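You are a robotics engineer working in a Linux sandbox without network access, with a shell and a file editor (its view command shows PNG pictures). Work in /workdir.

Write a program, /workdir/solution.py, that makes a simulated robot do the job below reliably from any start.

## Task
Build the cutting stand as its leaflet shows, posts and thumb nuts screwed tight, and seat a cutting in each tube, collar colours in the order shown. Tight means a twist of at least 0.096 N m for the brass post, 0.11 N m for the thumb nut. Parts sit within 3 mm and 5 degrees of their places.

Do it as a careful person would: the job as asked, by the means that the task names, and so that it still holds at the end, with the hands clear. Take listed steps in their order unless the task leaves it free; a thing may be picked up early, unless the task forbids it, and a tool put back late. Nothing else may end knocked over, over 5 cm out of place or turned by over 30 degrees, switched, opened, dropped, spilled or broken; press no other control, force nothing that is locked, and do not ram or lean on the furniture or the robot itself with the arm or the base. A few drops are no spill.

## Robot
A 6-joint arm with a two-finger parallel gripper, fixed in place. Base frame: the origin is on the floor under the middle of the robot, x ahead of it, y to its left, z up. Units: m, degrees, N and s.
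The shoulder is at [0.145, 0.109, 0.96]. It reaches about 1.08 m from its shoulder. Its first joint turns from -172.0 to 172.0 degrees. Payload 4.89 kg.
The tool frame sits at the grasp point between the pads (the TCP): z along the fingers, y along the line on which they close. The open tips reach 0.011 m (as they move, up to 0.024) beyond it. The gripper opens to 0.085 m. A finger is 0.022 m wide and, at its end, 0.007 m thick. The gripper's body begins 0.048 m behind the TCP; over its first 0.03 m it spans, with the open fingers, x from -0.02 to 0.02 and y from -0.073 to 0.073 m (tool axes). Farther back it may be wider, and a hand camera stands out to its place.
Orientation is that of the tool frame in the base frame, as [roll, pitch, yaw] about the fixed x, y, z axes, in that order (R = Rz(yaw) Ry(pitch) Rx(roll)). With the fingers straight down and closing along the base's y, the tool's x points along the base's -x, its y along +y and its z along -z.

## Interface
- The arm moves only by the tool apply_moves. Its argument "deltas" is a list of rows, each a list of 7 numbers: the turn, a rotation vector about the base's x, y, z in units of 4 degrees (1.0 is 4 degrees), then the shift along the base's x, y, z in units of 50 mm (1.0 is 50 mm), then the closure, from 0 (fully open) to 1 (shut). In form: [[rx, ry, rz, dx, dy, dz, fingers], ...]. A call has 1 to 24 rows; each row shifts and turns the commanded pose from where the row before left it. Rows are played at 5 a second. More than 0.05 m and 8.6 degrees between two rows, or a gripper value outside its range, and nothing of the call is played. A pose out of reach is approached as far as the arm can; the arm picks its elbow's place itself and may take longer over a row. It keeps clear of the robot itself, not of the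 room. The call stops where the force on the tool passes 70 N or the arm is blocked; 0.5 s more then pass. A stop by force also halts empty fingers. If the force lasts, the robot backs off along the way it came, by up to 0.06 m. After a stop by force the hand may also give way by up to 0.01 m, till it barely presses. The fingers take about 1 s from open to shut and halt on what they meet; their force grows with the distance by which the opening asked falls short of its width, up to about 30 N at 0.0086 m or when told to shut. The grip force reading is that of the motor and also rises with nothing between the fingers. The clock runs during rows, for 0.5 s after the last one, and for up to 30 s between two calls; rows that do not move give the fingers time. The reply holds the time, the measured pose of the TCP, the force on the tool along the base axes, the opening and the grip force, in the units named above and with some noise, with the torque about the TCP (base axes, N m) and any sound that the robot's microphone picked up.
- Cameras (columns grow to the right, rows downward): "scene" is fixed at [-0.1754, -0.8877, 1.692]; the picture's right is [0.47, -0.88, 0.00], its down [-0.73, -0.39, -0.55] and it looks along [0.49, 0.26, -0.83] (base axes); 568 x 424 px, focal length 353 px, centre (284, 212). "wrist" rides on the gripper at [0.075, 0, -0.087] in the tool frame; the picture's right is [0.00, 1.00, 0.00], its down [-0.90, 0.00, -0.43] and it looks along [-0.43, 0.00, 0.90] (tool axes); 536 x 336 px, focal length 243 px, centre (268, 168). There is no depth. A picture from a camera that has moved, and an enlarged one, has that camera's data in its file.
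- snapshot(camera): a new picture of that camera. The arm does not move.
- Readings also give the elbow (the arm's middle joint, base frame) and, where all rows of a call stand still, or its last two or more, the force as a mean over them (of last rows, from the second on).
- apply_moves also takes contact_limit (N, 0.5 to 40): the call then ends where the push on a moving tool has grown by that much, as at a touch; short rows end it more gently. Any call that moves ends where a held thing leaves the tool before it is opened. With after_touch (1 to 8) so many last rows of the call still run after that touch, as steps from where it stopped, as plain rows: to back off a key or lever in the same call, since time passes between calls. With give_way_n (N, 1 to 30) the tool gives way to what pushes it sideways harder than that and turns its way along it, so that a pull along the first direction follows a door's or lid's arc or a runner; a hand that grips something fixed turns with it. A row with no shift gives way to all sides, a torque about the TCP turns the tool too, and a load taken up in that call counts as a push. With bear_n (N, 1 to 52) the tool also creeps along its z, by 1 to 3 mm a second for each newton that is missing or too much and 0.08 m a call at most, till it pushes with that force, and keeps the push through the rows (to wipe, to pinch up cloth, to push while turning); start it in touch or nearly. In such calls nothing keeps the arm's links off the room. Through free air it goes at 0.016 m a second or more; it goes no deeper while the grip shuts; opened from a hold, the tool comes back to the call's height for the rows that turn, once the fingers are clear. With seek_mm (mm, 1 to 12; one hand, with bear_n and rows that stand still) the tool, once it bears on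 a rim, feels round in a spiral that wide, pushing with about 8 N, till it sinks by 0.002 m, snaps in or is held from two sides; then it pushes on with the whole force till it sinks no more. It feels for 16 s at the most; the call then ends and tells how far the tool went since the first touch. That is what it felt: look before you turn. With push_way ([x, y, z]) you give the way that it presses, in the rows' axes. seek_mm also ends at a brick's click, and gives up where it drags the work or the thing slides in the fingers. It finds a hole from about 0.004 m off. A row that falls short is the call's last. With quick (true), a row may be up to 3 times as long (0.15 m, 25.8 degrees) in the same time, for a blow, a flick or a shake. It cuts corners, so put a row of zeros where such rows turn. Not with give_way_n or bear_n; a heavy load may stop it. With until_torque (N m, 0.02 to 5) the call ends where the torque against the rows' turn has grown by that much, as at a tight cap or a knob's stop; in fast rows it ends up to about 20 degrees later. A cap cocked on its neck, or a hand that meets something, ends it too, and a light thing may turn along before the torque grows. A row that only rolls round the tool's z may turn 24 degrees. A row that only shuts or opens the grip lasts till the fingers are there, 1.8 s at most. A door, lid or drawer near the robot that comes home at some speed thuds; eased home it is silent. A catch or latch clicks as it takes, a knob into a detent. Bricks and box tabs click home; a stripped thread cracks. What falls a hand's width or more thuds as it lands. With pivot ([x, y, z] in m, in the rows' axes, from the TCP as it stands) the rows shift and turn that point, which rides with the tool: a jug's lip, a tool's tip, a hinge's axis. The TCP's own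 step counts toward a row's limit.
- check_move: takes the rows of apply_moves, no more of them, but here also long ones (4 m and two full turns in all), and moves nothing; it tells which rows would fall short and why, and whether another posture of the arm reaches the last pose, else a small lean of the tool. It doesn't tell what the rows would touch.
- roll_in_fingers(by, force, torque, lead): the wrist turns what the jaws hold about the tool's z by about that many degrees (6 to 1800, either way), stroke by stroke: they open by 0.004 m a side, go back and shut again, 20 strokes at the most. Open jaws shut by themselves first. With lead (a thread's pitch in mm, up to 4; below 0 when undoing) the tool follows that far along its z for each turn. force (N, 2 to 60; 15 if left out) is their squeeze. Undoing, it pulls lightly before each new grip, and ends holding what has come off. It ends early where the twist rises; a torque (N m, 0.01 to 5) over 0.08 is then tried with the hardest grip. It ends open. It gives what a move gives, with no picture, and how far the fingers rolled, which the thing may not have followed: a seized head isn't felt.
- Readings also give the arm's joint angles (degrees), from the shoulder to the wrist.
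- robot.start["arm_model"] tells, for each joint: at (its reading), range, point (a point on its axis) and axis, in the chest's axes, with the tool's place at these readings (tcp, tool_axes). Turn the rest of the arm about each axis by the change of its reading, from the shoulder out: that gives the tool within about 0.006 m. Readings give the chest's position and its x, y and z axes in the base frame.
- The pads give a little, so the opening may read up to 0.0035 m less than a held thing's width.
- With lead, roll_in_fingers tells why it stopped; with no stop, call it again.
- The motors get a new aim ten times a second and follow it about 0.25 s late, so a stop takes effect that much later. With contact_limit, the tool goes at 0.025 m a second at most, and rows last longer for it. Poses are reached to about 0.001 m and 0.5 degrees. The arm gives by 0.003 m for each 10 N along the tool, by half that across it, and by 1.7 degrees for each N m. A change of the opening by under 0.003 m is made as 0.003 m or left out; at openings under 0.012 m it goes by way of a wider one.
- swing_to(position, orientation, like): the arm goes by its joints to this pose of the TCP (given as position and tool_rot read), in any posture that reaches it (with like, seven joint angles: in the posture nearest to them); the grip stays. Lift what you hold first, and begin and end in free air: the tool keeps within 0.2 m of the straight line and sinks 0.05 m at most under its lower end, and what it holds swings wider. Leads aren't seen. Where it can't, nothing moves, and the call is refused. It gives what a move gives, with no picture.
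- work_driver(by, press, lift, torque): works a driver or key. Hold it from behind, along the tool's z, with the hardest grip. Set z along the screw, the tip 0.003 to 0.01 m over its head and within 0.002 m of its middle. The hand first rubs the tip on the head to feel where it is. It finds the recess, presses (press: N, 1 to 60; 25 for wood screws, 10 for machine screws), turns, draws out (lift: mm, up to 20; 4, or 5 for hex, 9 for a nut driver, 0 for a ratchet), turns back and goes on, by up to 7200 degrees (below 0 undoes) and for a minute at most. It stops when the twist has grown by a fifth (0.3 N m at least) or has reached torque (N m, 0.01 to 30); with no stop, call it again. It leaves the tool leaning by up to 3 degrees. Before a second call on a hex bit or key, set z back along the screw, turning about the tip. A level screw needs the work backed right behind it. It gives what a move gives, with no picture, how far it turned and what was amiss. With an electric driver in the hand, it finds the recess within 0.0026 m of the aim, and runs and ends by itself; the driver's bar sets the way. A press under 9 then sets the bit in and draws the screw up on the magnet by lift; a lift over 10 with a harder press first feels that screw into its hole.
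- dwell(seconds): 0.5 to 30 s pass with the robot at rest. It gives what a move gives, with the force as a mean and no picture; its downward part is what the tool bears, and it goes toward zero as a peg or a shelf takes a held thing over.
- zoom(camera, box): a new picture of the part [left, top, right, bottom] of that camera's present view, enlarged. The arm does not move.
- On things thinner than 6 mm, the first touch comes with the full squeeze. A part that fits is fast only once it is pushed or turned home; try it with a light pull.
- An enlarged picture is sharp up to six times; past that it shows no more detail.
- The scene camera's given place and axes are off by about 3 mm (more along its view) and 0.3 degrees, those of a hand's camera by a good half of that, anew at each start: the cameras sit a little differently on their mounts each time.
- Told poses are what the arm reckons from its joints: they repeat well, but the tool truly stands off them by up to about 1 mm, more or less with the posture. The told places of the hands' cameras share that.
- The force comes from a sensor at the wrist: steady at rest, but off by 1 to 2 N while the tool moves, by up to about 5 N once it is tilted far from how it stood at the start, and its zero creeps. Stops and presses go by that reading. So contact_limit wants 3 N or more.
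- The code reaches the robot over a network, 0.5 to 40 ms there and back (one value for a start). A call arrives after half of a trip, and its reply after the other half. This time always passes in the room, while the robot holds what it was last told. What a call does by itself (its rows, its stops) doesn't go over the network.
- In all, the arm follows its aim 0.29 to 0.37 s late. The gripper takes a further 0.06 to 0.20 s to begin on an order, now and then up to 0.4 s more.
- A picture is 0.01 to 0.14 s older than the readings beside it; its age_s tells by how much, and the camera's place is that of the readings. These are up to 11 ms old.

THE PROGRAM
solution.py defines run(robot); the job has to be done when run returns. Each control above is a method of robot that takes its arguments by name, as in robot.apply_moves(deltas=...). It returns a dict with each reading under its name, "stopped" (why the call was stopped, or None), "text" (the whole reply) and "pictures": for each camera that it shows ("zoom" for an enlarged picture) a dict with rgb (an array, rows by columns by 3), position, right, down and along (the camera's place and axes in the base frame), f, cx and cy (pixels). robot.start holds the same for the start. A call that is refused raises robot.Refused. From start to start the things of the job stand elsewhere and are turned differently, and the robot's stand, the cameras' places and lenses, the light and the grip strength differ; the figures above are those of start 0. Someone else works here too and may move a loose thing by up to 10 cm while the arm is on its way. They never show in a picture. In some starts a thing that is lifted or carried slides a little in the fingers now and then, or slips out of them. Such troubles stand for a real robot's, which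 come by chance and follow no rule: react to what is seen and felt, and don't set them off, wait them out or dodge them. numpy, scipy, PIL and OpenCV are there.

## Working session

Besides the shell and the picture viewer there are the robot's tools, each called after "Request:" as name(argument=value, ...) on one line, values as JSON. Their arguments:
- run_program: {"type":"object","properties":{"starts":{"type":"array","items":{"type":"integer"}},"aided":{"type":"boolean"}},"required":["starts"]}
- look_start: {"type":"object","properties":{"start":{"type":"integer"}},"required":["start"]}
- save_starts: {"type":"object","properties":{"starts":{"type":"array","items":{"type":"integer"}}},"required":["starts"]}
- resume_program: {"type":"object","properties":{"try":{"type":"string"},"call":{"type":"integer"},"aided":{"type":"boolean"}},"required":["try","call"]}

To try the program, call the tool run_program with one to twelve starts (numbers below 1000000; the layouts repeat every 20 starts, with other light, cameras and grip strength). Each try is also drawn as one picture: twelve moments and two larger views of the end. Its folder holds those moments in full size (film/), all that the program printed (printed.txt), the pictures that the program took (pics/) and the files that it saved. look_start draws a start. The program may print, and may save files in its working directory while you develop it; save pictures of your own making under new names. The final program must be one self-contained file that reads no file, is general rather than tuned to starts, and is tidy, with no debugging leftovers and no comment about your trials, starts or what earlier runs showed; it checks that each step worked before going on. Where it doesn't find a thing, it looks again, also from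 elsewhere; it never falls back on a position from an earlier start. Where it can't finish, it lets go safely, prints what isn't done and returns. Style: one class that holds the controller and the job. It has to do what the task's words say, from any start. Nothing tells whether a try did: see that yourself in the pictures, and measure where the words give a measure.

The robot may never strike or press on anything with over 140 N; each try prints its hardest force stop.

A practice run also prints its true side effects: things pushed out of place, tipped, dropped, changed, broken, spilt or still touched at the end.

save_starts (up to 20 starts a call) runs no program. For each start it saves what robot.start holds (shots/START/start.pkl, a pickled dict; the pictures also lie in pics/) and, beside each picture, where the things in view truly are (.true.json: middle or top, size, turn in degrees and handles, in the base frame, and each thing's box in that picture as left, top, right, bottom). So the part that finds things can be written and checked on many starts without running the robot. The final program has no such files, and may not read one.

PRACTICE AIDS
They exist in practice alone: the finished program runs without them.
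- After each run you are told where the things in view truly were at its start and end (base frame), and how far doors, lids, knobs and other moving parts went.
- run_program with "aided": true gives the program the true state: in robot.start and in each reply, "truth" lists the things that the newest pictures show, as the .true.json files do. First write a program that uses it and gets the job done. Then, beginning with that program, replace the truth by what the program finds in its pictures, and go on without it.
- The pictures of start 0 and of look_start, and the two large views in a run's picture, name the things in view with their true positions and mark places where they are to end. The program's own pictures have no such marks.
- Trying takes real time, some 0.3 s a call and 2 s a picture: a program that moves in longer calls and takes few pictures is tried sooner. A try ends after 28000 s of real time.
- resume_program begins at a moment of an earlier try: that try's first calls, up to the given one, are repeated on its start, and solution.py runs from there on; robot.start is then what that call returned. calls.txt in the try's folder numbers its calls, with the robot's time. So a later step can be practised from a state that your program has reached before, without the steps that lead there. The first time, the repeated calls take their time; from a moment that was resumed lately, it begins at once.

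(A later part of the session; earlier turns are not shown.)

```bash
cd /workdir
for d in runs/012_*; do echo == $d; grep -E '^   !' $d/log.txt | cut -c1-170 | head -12; done
```

```text
== runs/012_start41
   ! 51 roll_in_fingers {'stopped': 'the twist at the wrist rose to the torque asked for'}  [0.2591, -0.5576, 0.8361] [0.5, 0.0, 0.5] 0.0279
   ! 77 apply_moves {'stopped': 'stopped in row 3: it sank and bears again, or is held from t', 'the tool went since the first touch': '[0.0, 0.0, -0.0001]'}  [0.3811, -0
   ! 79 roll_in_fingers {'stopped': 'the twist at the wrist rose to the torque asked for'}  [0.3809, -0.8113, 0.8352] [-0.2, -0.6, 0.9] 0.0279
   ! 129 roll_in_fingers {'stopped': 'the twist at the wrist rose to the torque asked for'}  [0.2586, -0.5576, 0.8819] [0.5, 0.2, 0.7] 0.0384
   ! 156 apply_moves {'stopped': 'stopped in row 3: it sank and bears again, or is held from t', 'the tool went since the first touch': '[0.0024, -0.0005, -0.0036]'}  [0.
   ! 159 roll_in_fingers {'stopped': 'the twist at the wrist rose to the torque asked for'}  [0.3795, -0.8111, 0.8798] [-0.5, 0.1, 0.5] 0.0387
   ! 354 apply_moves {'stopped': 'stopped in row 1: the held thing left the tool; the commande'}  [0.6788, -0.4337, 0.8743] [-0.5, 0.1, 0.9] 0.0252
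== runs/012_start42
   ! 65 roll_in_fingers {'stopped': 'the twist at the wrist rose to the torque asked for'}  [0.4396, -0.6048, 0.8356] [0.8, -0.6, 0.3] 0.0281
   ! 91 roll_in_fingers {'stopped': 'the twist at the wrist rose to the torque asked for'}  [0.2981, -0.8482, 0.8353] [0.5, -0.1, 0.3] 0.0281
   ! 144 roll_in_fingers {'stopped': 'the twist at the wrist rose to the torque asked for'}  [0.4405, -0.6037, 0.8788] [0.7, -0.2, 0.5] 0.0383
   ! 185 roll_in_fingers {'stopped': 'the twist at the wrist rose to the torque asked for'}  [0.2997, -0.8467, 0.8825] [1.2, 0.1, 0.6] 0.0389
   ! 371 apply_moves {'stopped': 'stopped in row 6: the held thing left the tool; the commande', 'heard': 'thud'}  [0.6318, -0.4733, 1.0041] [1.6, -0.2, 0.5] 0.0244
== runs/012_start43
   ! 54 apply_moves {'stopped': 'stopped in row 3: it sank and bears again, or is held from t', 'the tool went since the first touch': '[-0.0005, -0.0018, -0.008]'}  [0.3
   ! 56 roll_in_fingers {'stopped': 'the twist at the wrist rose to the torque asked for'}  [0.363, -0.7416, 0.8365] [0.3, -0.2, 0.4] 0.0279
   ! 85 apply_moves {'stopped': 'stopped in row 3: it sank and bears again, or is held from t', 'the tool went since the first touch': '[0.0005, -0.0009, -0.0084]'}  [0.3
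   ! 87 roll_in_fingers {'stopped': 'the twist at the wrist rose to the torque asked for'}  [0.3007, -0.4678, 0.838] [0.0, 0.2, 0.7] 0.0279
   ! 136 roll_in_fingers {'stopped': 'the twist at the wrist rose to the torque asked for'}  [0.3639, -0.7423, 0.8793] [-0.4, -0.9, 0.5] 0.0387
   ! 167 apply_moves {'stopped': 'stopped in row 3: it sank and bears again, or is held from t', 'the tool went since the first touch': '[0.0025, 0.0, -0.004]'}  [0.3016,
   ! 170 roll_in_fingers {'stopped': 'the twist at the wrist rose to the torque asked for'}  [0.3013, -0.4673, 0.8787] [0.2, -1.0, 0.6] 0.0387
== runs/012_start44
   ! 56 roll_in_fingers {'stopped': 'the twist at the wrist rose to the torque asked for'}  [0.5192, -0.5956, 0.8357] [-0.2, -0.3, -0.3] 0.0281
   ! 82 roll_in_fingers {'stopped': 'the twist at the wrist rose to the torque asked for'}  [0.315, -0.7916, 0.8371] [-0.6, -0.6, -0.5] 0.0281
   ! 107 apply_moves {'stopped': 'stopped in row 3: it sank and bears again, or is held from t', 'the tool went since the first touch': '[-0.0016, 0.0009, -0.0109]'}  [0.
   ! 133 roll_in_fingers {'stopped': 'the twist at the wrist rose to the torque asked for'}  [0.5189, -0.5959, 0.8796] [-0.7, -0.6, 0.0] 0.0389
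   ! 157 apply_moves {'the tool went since the first touch': '[-0.0017, 0.0001, -0.0045]'}  [0.3158, -0.7941, 0.8854] [8.8, 2.3, 8.6] 0.0256
   ! 160 roll_in_fingers {'stopped': 'the twist at the wrist rose to the torque asked for'}  [0.3154, -0.7928, 0.8793] [-0.6, -0.4, -0.4] 0.0389
   ! 347 apply_moves {'stopped': 'stopped in row 1: the held thing left the tool; the commande'}  [0.5456, -0.3119, 0.8747] [-1.0, -0.3, 0.1] 0.0252
   ! 349 apply_moves {'stopped': 'stopped in row 4: the held thing left the tool; the commande'}  [0.5455, -0.3117, 0.9731] [-0.8, -0.5, -0.4] 0.0245
== runs/012_start45
   ! 2 apply_moves {'out of reach, approached as far as the arm can': "row 11 (row 11: the arm would meet the robot's body; short b"} REACH [-0.0191, -0.5018, 1.1026] [0.
   ! 50 roll_in_fingers {'stopped': 'the twist at the wrist rose to the torque asked for'}  [0.1166, -0.675, 0.8371] [-1.1, -0.5, 1.1] 0.028
   ! 82 roll_in_fingers {'stopped': 'the twist at the wrist rose to the torque asked for'}  [0.4007, -0.676, 0.8343] [-1.1, -1.1, 1.1] 0.028
   ! 139 roll_in_fingers {'stopped': 'the twist at the wrist rose to the torque asked for'}  [0.1169, -0.6744, 0.881] [-0.3, 0.2, 0.7] 0.0388
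   ! 170 roll_in_fingers {'stopped': 'the twist at the wrist rose to the torque asked for'}  [0.3992, -0.6768, 0.8816] [-0.4, -0.7, 1.3] 0.04
   ! 334 apply_moves {'the tool went since the first touch': '[0.0055, -0.0059, -0.0031]'}  [0.2128, -0.6828, 0.893] [-1.7, -0.1, 9.8] 0.0244
== runs/012_start47
   ! 54 roll_in_fingers {'stopped': 'the twist at the wrist rose to the torque asked for'}  [0.5582, -0.5532, 0.8355] [-0.3, 0.2, 0.7] 0.0281
   ! 82 roll_in_fingers {'stopped': 'the twist at the wrist rose to the torque asked for'}  [0.3448, -0.7372, 0.8363] [0.5, -0.1, 0.6] 0.0281
   ! 130 apply_moves {'stopped': 'stopped in row 3: it sank and bears again, or is held from t', 'the tool went since the first touch': '[-0.002, -0.0007, -0.0033]'}  [0.
   ! 133 roll_in_fingers {'stopped': 'the twist at the wrist rose to the torque asked for'}  [0.5583, -0.5529, 0.8838] [-0.3, 0.1, 1.0] 0.0388
   ! 162 roll_in_fingers {'stopped': 'the twist at the wrist rose to the torque asked for'}  [0.3452, -0.7359, 0.8814] [-0.4, -0.4, 0.7] 0.0388
   ! 339 apply_moves {'stopped': 'stopped in row 1: the held thing left the tool; the commande'}  [0.5594, -0.2717, 0.8751] [-0.5, -0.9, 0.6] 0.0284
== runs/012_start48
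   ! 57 roll_in_fingers {'stopped': 'the twist at the wrist rose to the torque asked for'}  [0.4914, -0.6761, 0.8368] [0.3, 0.1, -0.4] 0.028
   ! 84 roll_in_fingers {'stopped': 'the twist at the wrist rose to the torque asked for'}  [0.213, -0.7225, 0.8385] [-0.2, 0.4, -0.3] 0.028
   ! 136 roll_in_fingers {'stopped': 'the twist at the wrist rose to the torque asked for'}  [0.4913, -0.6758, 0.8839] [0.3, 0.5, -0.9] 0.0388
   ! 163 roll_in_fingers {'stopped': 'the twist at the wrist rose to the torque asked for'}  [0.2128, -0.7229, 0.8824] [-0.6, 0.4, -1.0] 0.0388
== runs/012_start59
   ! 64 roll_in_fingers {'stopped': 'the twist at the wrist rose to the torque asked for'}  [0.4596, -0.6673, 0.8354] [0.3, 0.1, -0.1] 0.0279
   ! 93 roll_in_fingers {'stopped': 'the twist at the wrist rose to the torque asked for'}  [0.2706, -0.8765, 0.8341] [0.2, 0.1, -0.3] 0.0279
```

```bash
cd /workdir && cat > an.py <<'EOF'
import sys,re,glob,numpy as np
num=lambda s:np.array([float(x) for x in s.split()])
for d in sorted(glob.glob(sys.argv[1])):
    out=[];cur=None
    for l in open(d+'/log.txt'):
        m=re.match(r'(\d+) \S+ (held\d) (thumb nut|\w+) (\S+).*ttilt (\S+) TRUEIN \[(.*?)\] NOM \[(.*?)\] w (\S+)',l)
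        if m:
            t=num(m[6])
            if m[2]=='held0': t0=t;cur=[m[3],m[1]]
            elif np.abs(t-t0).max()>2 or float(m[5])>2.5: out.append(f'{m[1]} {m[2]} {m[3]} sc{m[4]} d{(t-t0).round(1).tolist()} tilt{m[5]} w{m[8]}')
    print(d);[print('   ',o) for o in out]
EOF
python3 an.py 'runs/012_*'
```

```text
runs/012_start41
runs/012_start42
    372 held1 cutting sc-0.005 d[-0.2, 0.4, 129.8] tilt0 w0.0244
    375 held2 cutting sc0.309 d[-1.9, 49.2, 129.9] tilt0 w0.0244
    379 held3 cutting sc0.227 d[-1.0, 49.8, 67.9] tilt0 w0.0244
runs/012_start43
runs/012_start44
    350 held1 cutting sc0.023 d[0.0, 1.3, 98.4] tilt0 w0.0245
    353 held2 cutting sc0.403 d[0.9, 99.5, 132.5] tilt0 w0.0239
    358 held3 cutting sc0.249 d[2.2, 49.7, 72.1] tilt0 w0.0239
runs/012_start45
    213 held2 tube sc0.684 d[0.4, -0.3, 2.4] tilt1 w0.0264
    216 held3 tube sc0.651 d[0.0, -0.5, 2.2] tilt0 w0.0264
runs/012_start47
runs/012_start48
runs/012_start59
    83 held2 post sc0.913 d[0.1, -0.1, 0.1] tilt16 w0.0177
```

```bash
cd /workdir && ls && wc -l vis.py job.py hooks.py && cat vis.py
```

```text
an.py
data.py
dv.py
e1.py
e2.py
e3.py
e4.py
e5.py
e6.py
errs.pkl
geo.py
hooks.py
job.py
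lib0.py
m1.py
m2.py
mont.py
montage.py
pics
reach.py
runs
shots
solution.py
start0
t1.py
t2.py
t3.py
t3b.py
t4.py
t5.py
t6.py
t7.py
view
vis.py
  297 vis.py
  606 job.py
   54 hooks.py
  957 total
from collections import namedtuple
from itertools import permutations, product

import cv2
import numpy as np
from scipy.ndimage import map_coordinates, maximum_filter
from scipy.optimize import least_squares
from scipy.spatial.transform import Rotation

UP = np.array([0.0, 0.0, 1.0])
TABLE = 0.75

def unit(v):
    return v / (np.linalg.norm(v, axis=-1, keepdims=True) + 1e-12)


def spin(axis, degrees):
    return Rotation.from_euler(axis, degrees, degrees=True).as_matrix()


def bearing(v):
    return float(np.degrees(np.arctan2(v[1], v[0])))


def wrap(degrees):
    return (degrees + 180) % 360 - 180


class Pose(namedtuple("Pose", "p R")):
    """A place and an orientation."""

    def at(self, *point):
        return self.p + self.R @ np.array(point, float)

    def times(self, other):
        return Pose(self.at(*other.p), self.R @ other.R)

    def inverse(self):
        return Pose(-self.R.T @ self.p, self.R.T)

    def raised(self, height):
        return Pose(self.p + height * UP, self.R)

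    @property
    def yaw(self):
        return bearing(self.R[:, 0])


def arc(radius, z, start=-180, end=180, x=0.0, count=16):
    a = np.radians(start + (np.arange(count) + 0.5) * (end - start) / count)
    c, s, o = np.cos(a), np.sin(a), np.zeros(count)
    return np.c_[x + radius * c, radius * s, z + o, -s, c, o]


def stroke(a, b, count):
    a, b = np.array(a, float), np.array(b, float)
    along = (np.arange(count)[:, None] + 0.5) / count
    return np.c_[a + along * (b - a), np.tile(unit(b - a), (count, 1))]


def flanks(radius, low, high, count):
    return np.vstack([stroke((0, y, low), (0, y, high), count) for y in (-radius, radius)])


def slab(length, width):
    x, y, m = length / 2, width / 2, 0.008
    return np.vstack([arc(0.0143, 0, x=k * 0.05) for k in range(-2, 3)]
                     + [stroke((m - x, s * y, 0), (x - m, s * y, 0), 24) for s in (-1, 1)]
                     + [stroke((s * x, m - y, 0), (s * x, y - m, 0), 8) for s in (-1, 1)])


Shape = namedtuple("Shape", "edges round")
BASE = Shape(slab(0.31, 0.075), False)
RAIL = Shape(slab(0.31, 0.044), False)
HOLE = Shape(arc(0.0143, 0), False)
POST = Shape(np.vstack([flanks(0.009, 0.004, 0.066, 14), arc(0.009, 0, -70, 70, count=8),
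                        arc(0.009, 0.07, -140, 140, count=12), flanks(0.003, 0.076, 0.089, 4)]), True)
NUT = Shape(np.vstack([arc(0.012, 0.016, count=24), arc(0.0127, 0.0058, -70, 70, count=10)]), True)
TUBE = Shape(np.vstack([flanks(0.0135, 0.035, 0.1, 12), arc(0.0135, 0.105, count=24)]), True)
LEAFLET = Shape(np.vstack([stroke((-0.205, y, 0), (0.205, y, 0), 20) for y in (0, 0.297)]
                          + [stroke((x, 0.005, 0), (x, 0.292, 0), 20) for x in (-0.21, 0.21)]), False)
COLLAR = Shape(np.vstack([flanks(0.015, 0.001, 0.011, 3), arc(0.015, 0, -85, 85, count=14),
                          arc(0.0148, 0.012, count=24)]), True)


def outline(shape, places, turn, eye):
    """Edge points and their directions for a shape at one or many places, as seen from eye."""
    places = np.asarray(places)[..., None, :]
    if not shape.round:
        points = places + shape.edges[:, :3] @ turn.T
        return points, np.broadcast_to(shape.edges[:, 3:] @ turn.T, points.shape)
    axis = turn[:, 2]
    side = unit(np.cross(axis, eye - places))
    front = np.cross(side, axis)
    e = shape.edges[..., None]
    return (places + e[:, 0] * front + e[:, 1] * side + e[:, 2] * axis,
            e[:, 3] * front + e[:, 4] * side + e[:, 5] * axis)


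def fingertip(width):
    return float(np.interp(width, [0.03, 0.045, 0.06, 0.085], [0.024, 0.022, 0.019, 0.011]))


class View:
    """A picture with its camera."""

    def __init__(self, picture, error, hand=None, width=0.0):
        self.rgb = picture["rgb"]
        self.tone = np.sqrt(self.rgb.astype(np.float32) + 4)
        self.light = cv2.GaussianBlur((self.rgb.astype(np.float32) / 255) ** 2.2 + 0.002, (0, 0), 0.8)
        u, _, vt = np.linalg.svd([picture["right"], picture["down"], picture["along"]])
        self.told = Pose(np.array(picture["position"], float), (u @ vt).T)
        self.f, self.centre = picture["f"], np.array([picture["cx"], picture["cy"]]) - 0.5
        self.correct(error)
        self.clear = np.zeros(self.rgb.shape[:2], np.uint8)
        self.clear[3:-3, 3:-3] = 1
        if hand is not None:
            self.hide_fingers(hand, width)

    def correct(self, error):
        self.error = error
        self.eye = self.told.at(*error[:3])
        self.axes = self.told.R @ Rotation.from_rotvec(error[3:]).as_matrix()

    def hide_fingers(self, hand, width):
        y, z = width / 2 - 0.0005, fingertip(width) + 0.002
        solids = [[(0.012, y, z), (0.012, y + 0.014, z), (0.016, y, -0.048), (0.016, y + 0.03, z - 0.036)],
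                  [(0.02, y, z - 0.044), (0.016, y + 0.032, z - 0.032), (0.02, y, -0.07), (0.02, 0.085, -0.062)],
                  [(0.022, 0, -0.055), (0.022, 0.04, -0.055), (0.035, 0, -0.07)]]
        for solid, side in product(solids, (-1, 1)):
            corners = [hand.at(s * a, side * b, c) for a, b, c in solid for s in (-1, 1)]
            pixels = np.clip(self.project(np.array(corners)), -2e4, 2e4)
            cv2.fillConvexPoly(self.clear, cv2.convexHull(pixels.astype(np.int32)), 0)

    def project(self, points):
        q = (points - self.eye) @ self.axes
        return self.centre + self.f * q[..., :2] / np.maximum(q[..., 2:], 1e-3)

    def normals(self, points, tangents, pixels):
        return unit(self.project(points + 1e-4 * tangents) - pixels)[..., ::-1] * [1, -1]

    def hit(self, pixels, point, normal=UP):
        rays = np.concatenate([(pixels - self.centre) / self.f, np.ones_like(pixels[..., :1])], -1) @ self.axes.T
        return self.eye + rays * (((point - self.eye) @ normal) / (rays @ normal))[..., None]

    def sample(self, image, pixels):
        grid = np.clip(pixels, -9, 9999).astype(np.float32).reshape(-1, pixels.shape[-2], 2)
        values = cv2.remap(image, grid, None, cv2.INTER_LINEAR)
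        return values.reshape(pixels.shape[:-1] + image.shape[2:])

    def shows(self, pixels):
        return self.sample(self.clear, pixels) > 0

    def scale(self, point):
        """Pixels to the metre at this point."""
        return self.f / np.linalg.norm(point - self.eye)

    def grain(self, blur):
        """The direction of the picture's edges at twice its angle, of length 1 for a clear edge."""
        tone = cv2.GaussianBlur(self.tone, (0, 0), blur)
        gy, gx = np.gradient(tone, axis=(0, 1))
        xx, yy, xy = (gx * gx).sum(2), (gy * gy).sum(2), (gx * gy).sum(2)
        return np.dstack([xx - yy, 2 * xy]) / (xx + yy + (0.2 / blur) ** 2)[..., None]

    def edges_near(self, points, tangents, reach):
        """The strongest edge across each outline point: its pixel, normal and weight."""
        pixels = self.project(points)
        normals = self.normals(points, tangents, pixels)
        span = max(2.0, reach * self.scale(points.mean(0)))
        steps = np.arange(-np.ceil(span) - 1, np.ceil(span) + 1.1, 0.5)
        line = pixels[:, None] + steps[:, None] * normals[:, None]
        sideways = normals[:, None, ::-1] * [1, -1]
        profile = np.mean([self.sample(self.light, line + k * sideways) for k in (-1.5, 0, 1.5)], 0)
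        profile = 3.6 * profile / (profile.mean(1, keepdims=True) + 0.002) ** 0.77
        rise, steps = np.linalg.norm(profile[:, 2:] - profile[:, :-2], axis=2), steps[1:-1]
        peaks = np.zeros_like(rise, bool)
        peaks[:, 1:-1] = (rise[:, 1:-1] >= rise[:, 2:]) & (rise[:, 1:-1] > rise[:, :-2])
        best = np.clip(np.argmax(rise * peaks * np.exp(-0.5 * (steps / span) ** 2), 1), 1, len(steps) - 2)
        a, b, c = (rise[np.arange(len(points)), best + k] for k in (-1, 0, 1))
        offset = steps[best] + 0.25 * np.clip((a - c) / np.minimum(a - 2 * b + c, -1e-6), -2, 2)
        found = pixels + offset[:, None] * normals
        usable = self.shows(pixels) & self.shows(found) & (b > 0.12) & (b >= np.maximum(a, c))
        return found, normals, usable * np.minimum(b / 0.5, 1)


def likeness(views, shape, places, turn, blur):
    """How well the shape's outline lies on edges in the views (at most 1), for each of the places."""
    total, seen = np.zeros(len(places)), np.zeros(len(places))
    for view in views:
        middle = places + turn @ shape.edges[:, :3].mean(0)
        height, width = view.clear.shape
        inside = np.flatnonzero((np.abs(view.project(middle) / [width, height] - 0.5) < 0.7).all(1))
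        if not len(inside):
            continue
        grain = view.grain(max(0.7, blur * view.scale(middle[inside].mean(0))))
        for batch in np.array_split(inside, 1 + len(inside) // 4000):
            points, tangents = outline(shape, places[batch], turn, view.eye)
            pixels = view.project(points)
            n, g, shown = view.normals(points, tangents, pixels), view.sample(grain, pixels), view.shows(pixels)
            match = g[..., 0] * (n[..., 0] ** 2 - n[..., 1] ** 2) + g[..., 1] * 2 * n[..., 0] * n[..., 1]
            total[batch] += (match * shown).mean(1)
            seen[batch] += shown.mean(1)
    return total / np.maximum(seen, 0.4 * min(len(views), 3))


def rating(views, shape, pose):
    return float(likeness(views, shape, pose.p[None], pose.R, 0.0005)[0])


def ranked(views, shape, poses):
    return sorted(((rating(views, shape, pose), pose) for pose in poses), key=lambda item: -item[0])


def floor_grid(centre, radius, step):
    offsets = np.arange(-round(radius / step), round(radius / step) + 1) * step
    x, y = np.meshgrid(offsets, offsets, indexing="ij")
    return centre + np.dstack([x, y, 0 * x])


def summits(scores, spacing, count):
    tops = np.argwhere((scores == maximum_filter(scores, 2 * spacing + 1)) & (scores > 0))
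    return [tuple(i) for i in sorted(tops, key=lambda i: -scores[tuple(i)])[:count]]


def fit(views, shape, pose, slack, reaches=(0.003, 0.0015, 0.0008, 0.0005), mount=(0,) * 6):
    """Move the pose till the outline lies on edges.

    slack is the expected error along and about the pose's axes (m, rad). mount is the same for the
    camera's seat, and the views are left corrected by what is found for it.
    """
    slack = np.r_[slack, mount]
    free, error = np.flatnonzero(slack), views[0].error

    def moved(x):
        change = np.zeros(12)
        change[free] = x * slack[free]
        for view in views if any(mount) else ():
            view.correct(error + change[6:])
        return pose.times(Pose(change[:3], Rotation.from_rotvec(change[3:6]).as_matrix()))

    x = np.zeros(len(free))
    for reach in reaches:
        now = moved(x)
        found = [v.edges_near(*outline(shape, *now, v.eye), reach) for v in views]

        def misfit(y):
            trial = moved(y)
            return np.concatenate([((v.project(outline(shape, *trial, v.eye)[0]) - q) * n).sum(1) * w
                                   for v, (q, n, w) in zip(views, found)] + [0.5 * y])

        x = least_squares(misfit, x, loss="cauchy", f_scale=max(0.5, 600 * reach), max_nfev=12).x
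    return moved(x)


def find_slabs(views, shape, centre, radius, count=3, step=0.003):
    """The likeliest level poses of a slab with five holes, the best first."""
    grid = floor_grid(centre, radius, step)
    holes = likeness(views, HOLE, grid.reshape(-1, 3), np.eye(3), step / 2).reshape(grid.shape[:2])
    yaws = np.arange(0, 180, 1.5)
    rows = np.array([sum(cv2.warpAffine(holes, np.c_[np.eye(2), k * 0.05 / step * spin("z", yaw)[1::-1, 0]],
                                        holes.shape) for k in range(-2, 3)) for yaw in yaws])
    poses = [fit(views, shape, Pose(grid[i], spin("z", yaws[rows[:, i[0], i[1]].argmax()])),
                 (0.01, 0.01, 0.003, 0, 0, 0.05), (0.005, 0.003, 0.0015))
             for i in summits(rows.max(0), 8, count + 2)]
    return ranked(views, shape, poses)[:count]


def find_upright(views, shape, centre, radius, count, step=0.002):
    """The likeliest places of an upright round part, the best first."""
    grid = floor_grid(centre, radius, step)
    scores = likeness(views, shape, grid.reshape(-1, 3), np.eye(3), step / 2).reshape(grid.shape[:2])
    poses = [fit(views, shape, Pose(grid[i], np.eye(3)), (0.003, 0.003, 0, 0, 0, 0), (step, step / 2, 0.0006))
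             for i in summits(scores, int(0.012 / step), count + 2)]
    return ranked(views, shape, poses)[:count]


def find_leaflet(views, base):
    """The likeliest pose of a leaflet that leans near the base: x along its foot, y up the sheet."""
    grid = floor_grid(base.p * [1, 1, 0] + (TABLE + 0.004) * UP, 0.42, 0.012)
    turns = [spin("z", bearing(base.p) - 90 + yaw) @ spin("x", 60) for yaw in range(-60, 61, 4)]
    scores = np.array([likeness(views, LEAFLET, grid.reshape(-1, 3), turn, 0.006).reshape(grid.shape[:2])
                       for turn in turns])
    poses = [fit(views, LEAFLET, Pose(grid[i, j], turns[k]), (0.01, 0.003, 0.01, 0.02, 0.05, 0.03),
                 (0.012, 0.006, 0.003, 0.0015)) for k, i, j in summits(scores, 2, 8)]
    return ranked(views, LEAFLET, poses)[0]


def colours(views, points):
    """The linear colours that the views show at these points."""
    pixels = [view.project(points)[None] for view in views]
    return np.vstack([view.sample(view.light, q)[view.shows(q)] for view, q in zip(views, pixels)])


def tint(colour, white):
    """A colour without its brightness and without the cast of the light."""
    colour = (colour / white) ** (1 / 2.2)
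    return colour / (colour.max(-1, keepdims=True) + 1e-9)
```

```bash
cd /workdir && sed -n 1,420p job.py
```

```text
DOWN = np.diag([-1.0, 1.0, -1.0])
CLEAR = TABLE + 0.185
STUDS = (-0.141, 0.141)
WELLS = (-0.1, -0.05, 0.0, 0.05, 0.1)
TINTS = {"yellow": (1, 0.85, 0.36), "white": (1, 0.97, 0.96), "red": (1, 0.43, 0.4), "blue": (0.52, 0.65, 1),
         "orange": (1, 0.58, 0.3), "brass": (1, 0.7, 0.24)}
COLLARS = ("yellow", "white", "red", "blue", "orange")

# Heights in m. rest: of the shape's origin over the table as laid out; seat: over the base when built;
# tips, low, high: of the fingertips in a grip and of the part's ends, over the origin;
# entry: how far the part goes into its place; lift: how far up it is free of its holder and neighbours.
Kind = namedtuple("Kind", "name shape skin width rest seat tips low high entry lift")
POSTS = Kind("post", POST, stroke((0.009, 0, 0.01), (0.009, 0, 0.06), 12),
             0.018, 0.002, 0.0, 0.04, 0.0, 0.091, 0.012, 0.03)
NUTS = Kind("thumb nut", NUT, np.vstack([arc(0.008, 0.016), arc(0.013, 0.01, -60, 60)]),
            0.026, 0.002, 0.082, 0.004, 0.0, 0.016, 0.009, 0.03)
RAILS = Kind("rail", RAIL, None, 0.044, 0.022, 0.082, -0.016, -0.012, 0.0, 0.021, 0.03)
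TUBES = Kind("tube", TUBE, None, 0.027, 0.002, -0.008, 0.093, 0.0, 0.105, 0.09, 0.115)
CUTTINGS = Kind("cutting", COLLAR, np.vstack([arc(0.015, 0.0065, -70, 70), arc(0.012, 0.013, -90, 90)]),
                0.03, 0.077, 0.097, 0.003, -0.066, 0.055, 0.066, 0.13)
HAND = np.array([(0, y, z) for y in (-0.04, 0.04) for z in (0.02,)] + [(0, y, -0.05) for y in (-0.075, 0.075)]
                + list(product((0.06, 0.1), (-0.03, 0.03), (-0.07, -0.11)))
                + list(product((-0.045, 0.045), (-0.045, 0.045), (-0.09, -0.18))))


class Unfinished(Exception):
    """A step could not be done."""


def tool(heading, lean=0.0):
    """The hand with its camera looking along heading and its fingers leaning that way from straight down."""
    return spin("z", heading) @ spin("y", -lean) @ DOWN


def closure(width):
    return float(np.clip(1 - width / 0.085, 0, 1))


class StandBuilder:
    """Drives the arm and builds the cutting stand."""

    def __init__(self, robot):
        self.robot = robot
        self.reply = dict(robot.start)
        self.fingers = 0.0
        self.error = np.zeros(6)
        self.wrist = View(robot.start["pictures"]["wrist"], self.error)
        self.mount = self.hand.inverse().times(self.wrist.told)
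        self.root = robot.start["chest position"] + np.array(robot.start["arm_model"]["point"][0])
        self.base = self.leaflet = self.white = self.held = self.row = None
        self.survey_views, self.stock, self.surveys = [], {}, 0
        self.built = []

    # The arm

    def call(self, control, **arguments):
        self.reply.update(getattr(self.robot, control)(**arguments))
        return self.reply["stopped"]

    @property
    def hand(self):
        return Pose(np.array(self.reply["position"]), spin("xyz", self.reply["tool_rot"]))

    def azimuth(self, point):
        return bearing(point - self.root)

    def posture(self, hand):
        """How much reach (m) is left at this pose, and the angle of the wrist's last joint."""
        wrist = hand.at(0, 0, -0.242) - self.root
        swing = bearing(wrist) - np.degrees(np.arcsin(0.134 / max(np.hypot(*wrist[:2]), 0.2)))
        across = spin("z", swing)[:, 1]
        link = unit(np.cross(hand.R[:, 2], across))
        roll = np.degrees(np.arctan2(hand.R[:, 2] @ np.cross(hand.R[:, 0], link), -link @ hand.R[:, 0]))
        return 0.811 - np.linalg.norm(wrist - 0.1 * link - 0.134 * across), roll

    def load(self):
        """The corners of the hand and of what it holds, in the hand's frame."""
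        if self.held is None:
            return HAND
        kind, inside = self.held
        x = 0.155 if kind is RAILS else kind.width / 2
        corners = product((-x, x), (-kind.width / 2, kind.width / 2), (kind.low, kind.high))
        return np.vstack([HAND, [inside.at(*corner) for corner in corners]])

    def room(self, hand):
        """How far the hand and its load are from coming too near the leaflet."""
        if self.leaflet is None:
            return 1.0
        q = (hand.p + self.load() @ hand.R.T - self.leaflet.p) @ self.leaflet.R
        gap = np.c_[np.abs(q[:, 0]) - 0.21, q[:, 1] - 0.3, q[:, 2]]
        return float(np.linalg.norm(np.maximum(gap, 0), axis=1).min() + min(gap.max(1).min(), 0)) - 0.012

    def feasible(self, hand):
        reach, roll = self.posture(hand)
        return reach > 0 and abs(roll) < 168 and self.room(hand) > 0

    def play(self, poses, rest=0, **options):
        """Send the hand through these poses in straight pieces; tells why it stopped, if it did."""
        rows, before = [], self.hand
        for pose in poses:
            turn = Rotation.from_matrix(pose.R @ before.R.T).as_rotvec(degrees=True)
            shift = pose.p - before.p
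            count = int(max(np.linalg.norm(shift) / (0.005 if options else 0.042), np.linalg.norm(turn) / 8.2)) + 1
            rows += [[*(turn / count / 4), *(shift / count / 0.05), self.fingers]] * count
            before = pose
        rows = np.array(rows + [[0] * 6 + [self.fingers]] * rest, float).tolist()
        for first in range(0, len(rows), 24):
            if self.call("apply_moves", deltas=rows[first:first + 24], **options):
                break
        return self.reply["stopped"]

    def shift(self, vector, **options):
        return self.play([Pose(self.hand.p + vector, self.hand.R)], **options)

    def settle(self, goal):
        """Go to the goal and work off what the joints' friction leaves of the way."""
        self.play([goal])
        for _ in range(3):
            hand = self.hand
            turn = Rotation.from_matrix(goal.R @ hand.R.T)
            if np.linalg.norm((goal.p - hand.p)[:2]) < 0.0006 and np.degrees(turn.magnitude()) < 0.4:
                break
            self.play([Pose(hand.p + 0.7 * (goal.p - hand.p), (turn ** 0.7).as_matrix() @ hand.R)])

    def cruise(self, turn):
        """The height at which the hand and its load pass over everything but the leaflet."""
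        return CLEAR - min((self.load() @ turn.T)[:, 2].min(), -0.024)

    def travel(self, goal, rest=0):
        """Go up, across and down to the goal, within reach and clear of the leaflet."""
        ends = []
        for pose in (self.hand, goal):
            angles = Rotation.from_matrix(pose.R @ DOWN).as_euler("ZYX", degrees=True)
            middle = self.azimuth(pose.p) - 10 - self.posture(pose)[1]
            angles[0] = middle + wrap(angles[0] - middle)
            ends.append(np.r_[pose.p, angles])
        high = [np.r_[end[:2], max(end[2], self.cruise(spin("ZYX", end[3:]) @ DOWN)), end[3:]] for end in ends]
        path = []
        for a, b in zip([ends[0]] + high, high + [ends[1]]):
            count = int(np.ceil(max(np.linalg.norm((b - a)[:3]) / 0.04, np.linalg.norm((b - a)[3:]) / 8)))
            path += [self.eased(Pose(q[:3], spin("ZYX", q[3:]) @ DOWN)) for q in np.linspace(a, b, count + 1)[1:]]
        if self.play(path[:-1] + [goal], rest):
            raise Unfinished("the arm was stopped on its way: " + str(self.reply["stopped"]))

    def eased(self, hand):
        """The pose, drawn toward the robot as far as reach and the leaflet demand."""
        step = 0.004 * unit((self.root - hand.p) * [1, 1, 0])
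        for _ in range(60):
            if self.posture(hand)[0] > -0.002 and self.room(hand) > -0.002:
                break
            hand = Pose(hand.p + step, hand.R)
        return hand

    def grip(self, width):
        self.fingers = closure(width)
        self.play([], 1)
        return self.reply["grip_width"]

    # The eyes

    def picture(self, point, half):
        """A picture by the hand's camera, enlarged to show half (m) above and below the point."""
        camera = self.hand.times(self.mount)
        x, y, z = camera.inverse().at(*point)
        size = np.array(self.wrist.clear.shape[::-1], float)
        extent = size / 2 * np.clip(2 * half * self.wrist.f / max(z, 0.01) / size[1], 1 / 6, 1)
        middle = np.clip(self.wrist.centre + self.wrist.f * np.array([x, y]) / max(z, 0.01), extent, size - extent)
        self.call("zoom", camera="wrist", box=[*(middle - extent).tolist(), *(middle + extent).tolist()])
        return View(self.reply["pictures"]["zoom"], self.error, self.hand, self.reply["grip_width"])

    def viewpoint(self, point, heading, distance, slant):
        """A pose from which the camera sees the point along heading, at least this slanted; or None."""
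        for extra in range(0, 41, 4):
            turn = tool(heading, max(slant + extra - 16, 0))
            sight = tool(heading, slant + extra)[:, 2]
            hand = Pose(point - distance * sight - turn @ self.mount.p, turn)
            hand = Pose(hand.p + sight * min(0, (self.cruise(turn) - hand.p[2]) / sight[2]), turn)
            if self.feasible(hand) and self.room(hand) > 0.02:
                return hand
        return None

    def look(self, point, headings, distance, slant, half, count=1):
        """Pictures of the point along the first few of these headings that the arm can take."""
        views = []
        for heading in headings:
            hand = self.viewpoint(point, heading, distance, slant)
            if hand is not None and len(views) < count:
                self.travel(hand, 2)
                views.append(self.picture(point, half))
        return views

    def survey(self):
        """Look over the whole work area, each time from other places."""
        self.call("snapshot", camera="scene")
        self.scene = View(self.reply["pictures"]["scene"], np.zeros(6))
        self.middle = self.scene.hit(self.scene.centre, TABLE * UP)
        skew = (15, -20, 35)[self.surveys % 3]
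        self.surveys += 1
        self.survey_views, self.stock = [], {}
        for radius, way in ((0.56, 1), (0.78, -1)):
            for offset in (-27 * way, 0, 27 * way):
                azimuth = self.azimuth(self.middle) + offset
                point = self.root * [1, 1, 0] + spin("z", azimuth)[:, 0] * radius + (TABLE + 0.04) * UP
                self.survey_views += self.look(point, (azimuth + way * skew, azimuth), 0.42, 18, 1)

    def shade(self, views, kind, pose):
        """For each named colour, the share of the part's skin that has it."""
        skin = Shape(kind.skin, True)
        seen = np.vstack([colours([view], outline(skin, *pose, view.eye)[0]) for view in views])
        tints = tint(seen, self.white)
        return {name: np.sum(np.linalg.norm(tints - value, axis=1) < 0.19) / max(len(tints), 1)
                for name, value in TINTS.items()}

    def has_colour(self, views, kind, pose, colour):
        if kind.skin is None:
            return True
        shares = self.shade(views, kind, pose)
        if kind is CUTTINGS:
            return shares[colour] > 0.2 and colour == max(COLLARS, key=shares.get)
        return shares["brass"] > 0.3

    def search(self, views, kind, centre, radius, colour=None, step=0.002):
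        """The loose parts of this kind that the views show around the centre, the clearest first."""
        centre = np.r_[centre[:2], self.base.p[2] + kind.rest]
        if kind is RAILS:
            found = find_slabs(views, RAIL, centre, radius)
        else:
            found = find_upright(views, kind.shape, centre, radius, 3 + int(25 * radius), step)
        return [(score, pose) for score, pose in found
                if score > 0.35 and not self.on_stand(pose.p) and self.has_colour(views, kind, pose, colour)]

    def on_stand(self, point):
        return bool(np.all(np.abs(self.base.inverse().at(*point)[:2]) < (0.16, 0.04)))

    # The base and the leaflet

    def find_base(self):
        """Find the base in the survey, and find out from it how the hand's camera truly sits."""
        for _ in range(3):
            self.survey()
            for _, guess in find_slabs(self.survey_views, BASE, self.middle + 0.021 * UP, 0.55, 2):
                score, leaflet = find_leaflet(self.survey_views[3:], guess)
                self.note("leaflet", score, leaflet)
                if score < 0.6:
                    continue
                self.leaflet = leaflet
                azimuth = self.azimuth(guess.p)
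                views = self.look(guess.p, azimuth + np.array([140, 70]), 0.3, 8, 0.17, 2)
                views += self.look(guess.p, [azimuth], 0.3, 45, 0.17)
                views += self.look(guess.p, azimuth - np.array([70, 140]), 0.3, 8, 0.17, 2)
                views += self.look(guess.p, [azimuth], 0.45, 15, 0.17)
                guess = find_slabs(views, BASE, guess.p, 0.2)[0][1]
                pose = fit(views, BASE, guess, (0.005, 0.005, 0.005, 0, 0, 0.02), (0.006, 0.004, 0.002, 0.001, 0.0006),
                           (0.002, 0.002, 0.002, 0.004, 0.004, 0.004))
                self.note("base", min(rating([view], BASE, pose) for view in views), pose, views[0].error * 1000)
                if min(rating([view], BASE, pose) for view in views) > 0.6:
                    self.base, self.error = pose, views[0].error
                    for view in self.survey_views:
                        view.correct(self.error)
                    spots = [pose.at(x, y, 0) for x in np.linspace(-0.12, 0.12, 13) for y in (-0.026, 0.026)]
                    self.white = np.median(colours(views, np.array(spots)), 0)
                    return
        raise Unfinished("the base and its leaflet were not found")

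    def find_front(self):
        """Turn the base's frame so that its nameplate is on the side of negative y."""
        for distance in (0.3, 0.36):
            for base in sorted((self.base, self.base.times(Pose(np.zeros(3), spin("z", 180)))),
                               key=lambda pose: -pose.R[:, 1] @ (pose.p - self.root)):
                for view in self.look(base.at(0, -0.0375, -0.011), base.yaw + np.array([90, 65, 115]), distance, 35, 0.06):
                    plate, beside = (colours([view], np.array([base.at(s * x, -0.038, z) for x in xs for s in (-1, 1)
                                                               for z in (-0.008, -0.011, -0.014)]))
                                     for xs in (np.linspace(0.002, 0.03, 8), np.linspace(0.048, 0.07, 8)))
                    if min(len(plate), len(beside)) < 10:
                        continue
                    blue = tint(np.median(plate, 0), np.median(beside, 0))[2]
                    self.note("plate", blue)
                    if blue < 0.75 or blue > 0.92:
                        self.base = base if blue < 0.75 else base.times(Pose(np.zeros(3), spin("z", 180)))
                        return
        raise Unfinished("the nameplate was not made out")

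    def read_order(self):
        """The collar colours, from left to right as the leaflet's last two drawings show them."""
        spots = np.array([[(x + 0.0137 * k + dx, y - 0.00194 * k + dy, 0) for x, y in ((-0.0776, 0.0752), (0.0229, 0.081))
                           for dx in (-0.0025, 0.0025) for dy in (-0.001, 0.001)] for k in range(5)])
        wanted = np.array([TINTS[name] for name in COLLARS])
        for skew, slant in ((0, 48), (-15, 40), (15, 40)):
            for view in self.look(self.leaflet.at(0, 0.08, 0), self.leaflet.yaw + 90 + skew + np.array([0, -25, 25]),
                                  0.38, slant, 0.075):
                costs = dict.fromkeys(permutations(range(5)), np.inf)
                for dx, dy in product(np.arange(-0.005, 0.0051, 0.001), np.arange(-0.007, 0.0071, 0.001)):
                    pixels = view.project(self.leaflet.p + (spots + (dx, dy, 0)) @ self.leaflet.R.T)
                    tints = tint(view.sample(view.light, pixels), self.white)
                    misses = np.linalg.norm(tints[:, :, None] - wanted, axis=3).mean(1)
                    for order in costs:
                        costs[order] = min(costs[order], misses[range(5), order].mean())
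                best, second = sorted(costs, key=costs.get)[:2]
                self.note("order", [COLLARS[i] for i in best], costs[best], costs[second])
                if costs[best] < 0.15 and costs[second] > costs[best] + 0.025:
                    return [COLLARS[i] for i in best]
        raise Unfinished("the order of the collars could not be read from the leaflet")

    def stand_shape(self):
        """The edges of the stand as built so far, in the base's frame."""
        if RAILS.name not in self.built:
            return BASE
        return Shape(np.vstack([RAIL.edges + [0, 0, RAILS.seat, 0, 0, 0], BASE.edges[80:]]), False)

    def check_stand(self):
        """Look at the stand from its side, follow it if it has moved, and return the view."""
        shape = self.stand_shape()
        for attempt in range(4):
            across = sorted(self.base.yaw + np.array([90, -90]), key=lambda h: abs(wrap(h - self.azimuth(self.base.p))))
            headings = np.roll([*across, self.azimuth(self.base.p)], -(attempt // 2))
            views = self.look(self.base.p + 0.04 * UP, headings, 0.26 + 0.05 * attempt, 14, 0.11 + 0.3 * attempt)
            if not views:
                continue
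            guesses = [self.base]
            if attempt:
                top = RAILS.seat if shape is not BASE else 0.0
                found = find_slabs(views, RAIL if top else BASE, self.base.p + top * UP, 0.3)
                guesses = [Pose(np.r_[q.p[:2], self.base.p[2]],
                                spin("z", self.base.yaw + wrap(2 * (q.yaw - self.base.yaw)) / 2)) for _, q in found]
            rated = ranked(views, shape, [fit(views, shape, q, (0.003, 0.003, 0, 0, 0, 0.02)) for q in guesses])
            self.note("stand", *rated[0]) if rated else None
            if rated and rated[0][0] > 0.5:
                self.base = rated[0][1]
                return views[0]
        raise Unfinished("the stand is no longer to be seen")

    def comfort(self, base):
        """The least margin of reach or of room over the poses that building on this base takes."""
        hands = [Pose(base.at(x, 0, z), tool(heading)) for x in STUDS for z in (0.064, 0.135) for heading in range(0, 360, 30)]
        hands += [Pose(base.at(x, 0, 0.258), tool(base.yaw + 90)) for x in WELLS]
        return min(min(self.posture(hand)[0], self.room(hand)) for hand in hands)

    def free_table(self, points):
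        """Whether the survey shows bare table, or the base itself, at all these points."""
        for point in points:
            if not self.on_stand(point):
                seen = colours(self.survey_views, point[None]) / self.white
                if not len(seen) or np.median(seen.max(1)) > 0.4:
                    return False
        return True

    def bring_base_within_reach(self):
        """Slide the base by the least that lets the hand work upright over all of it."""
        if self.comfort(self.base) > 0:
            return
        rim = np.r_[BASE.edges[80::3, :3] * (1.03, 1.15, 1)] - 0.021 * UP
        options = []
        for distance, way, turn in product(np.arange(0, 0.046, 0.015), range(-60, 61, 20), range(-24, 25, 4)):
            pose = Pose(self.base.p - distance * spin("z", self.azimuth(self.base.p) + way)[:, 0],
                        spin("z", turn) @ self.base.R)
            options.append((distance + abs(turn) / 600 - 10 * min(self.comfort(pose) - 0.004, 0), pose))
        goal = next((pose for _, pose in sorted(options, key=lambda item: item[0])
                     if self.free_table(pose.p + rim @ pose.R.T)), self.base)
        self.note("slide", self.comfort(self.base), self.comfort(goal), self.base, goal)
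        self.check_stand()
        holds = [Pose(np.array([x, 0, 0.002]), tool(heading, lean)) for x in (0, -0.04, 0.04) for lean in (0, 15)
                 for heading in (0, 180)]
        for hold in holds:
            start = self.base.times(hold)
            if all(self.feasible(hand) for hand in (start, start.raised(0.03), goal.times(hold))):
                self.fingers = 0.0
                self.travel(start.raised(0.03))
                self.settle(start.raised(0.025))
                if not self.shift(-0.025 * UP, contact_limit=5) and self.grip(0) > 0.07:
                    self.play([goal.times(hold)])
                    self.base = self.hand.times(hold.inverse())
                    self.base = Pose(np.r_[self.base.p[:2], goal.p[2]], spin("z", self.base.yaw))
                self.grip(0.085)
                self.shift(0.03 * UP)
                break
        self.check_stand()

    # Taking a part

    def candidates(self, kind, colour):
        key = kind.name, colour
        if key not in self.stock:
            found = self.search(self.survey_views, kind, self.middle, 0.55, colour, 0.003)
            self.note("stock", key, [(round(score, 2), pose.p) for score, pose in found])
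            found = [pose for score, pose in found if score > 0.6 * found[0][0]][:1 if kind is RAILS or colour else 7]
            self.stock[key] = sorted(found, key=lambda pose: np.linalg.norm(pose.p - self.root))
        return self.stock[key]

    def grasps(self, kind, pose):
        """The poses in which the hand may take the part, the plainest first."""
        azimuth = self.azimuth(pose.p)
        if kind is RAILS:
            ways = [(pose.yaw + flip, sign * lean, x) for lean in range(0, 36, 5) for x in (0, -0.025, 0.025, -0.05, 0.05)
                    for flip, sign in product((180, 0), (1, -1))]
        elif kind is CUTTINGS:
            ways = [(self.row + flip, 0, 0) for flip in (90, -90)]
        else:
            ways = [(azimuth + flip, lean * sign, 0) for lean in range(0, 31, 4) for flip, sign in ((0, 1), (150, -1))]
        for heading, lean, x in ways:
            turn = tool(heading, lean)
            tips = pose.at(x, 0, kind.tips + 0.011 * abs(turn[2, 0]))
            hand = Pose(tips - 0.024 * turn[:, 2], turn)
            if self.feasible(hand) and self.feasible(hand.raised(max(kind.lift, kind.high - kind.tips + 0.012))):
                yield hand

    def refine(self, views, kind, pose):
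        slack = (0.003, 0.003, 0, 0, 0, 0.02 * (kind is RAILS))
        pose = fit(views, kind.shape, pose, slack)
        return rating(views[-1:], kind.shape, pose), pose

    def take(self, kind, guess, colour):
        """Look closely at the part, close the fingers on it and lift it; tells whether it came along."""
        azimuth = self.azimuth(guess.p)
        self.fingers = closure(kind.width + 0.02)
        headings = (self.row + 90, self.row - 90) if kind is CUTTINGS else (azimuth + 50, azimuth)
        views = self.look(guess.p + kind.high / 2 * UP, headings, 0.22, 22, 0.17 if kind is RAILS else 0.06)
        found = self.search(views, kind, guess.p, 0.2 if kind is RAILS else 0.026, colour) if views else []
        self.note("close", kind, *(found[0] if found else ()))
```

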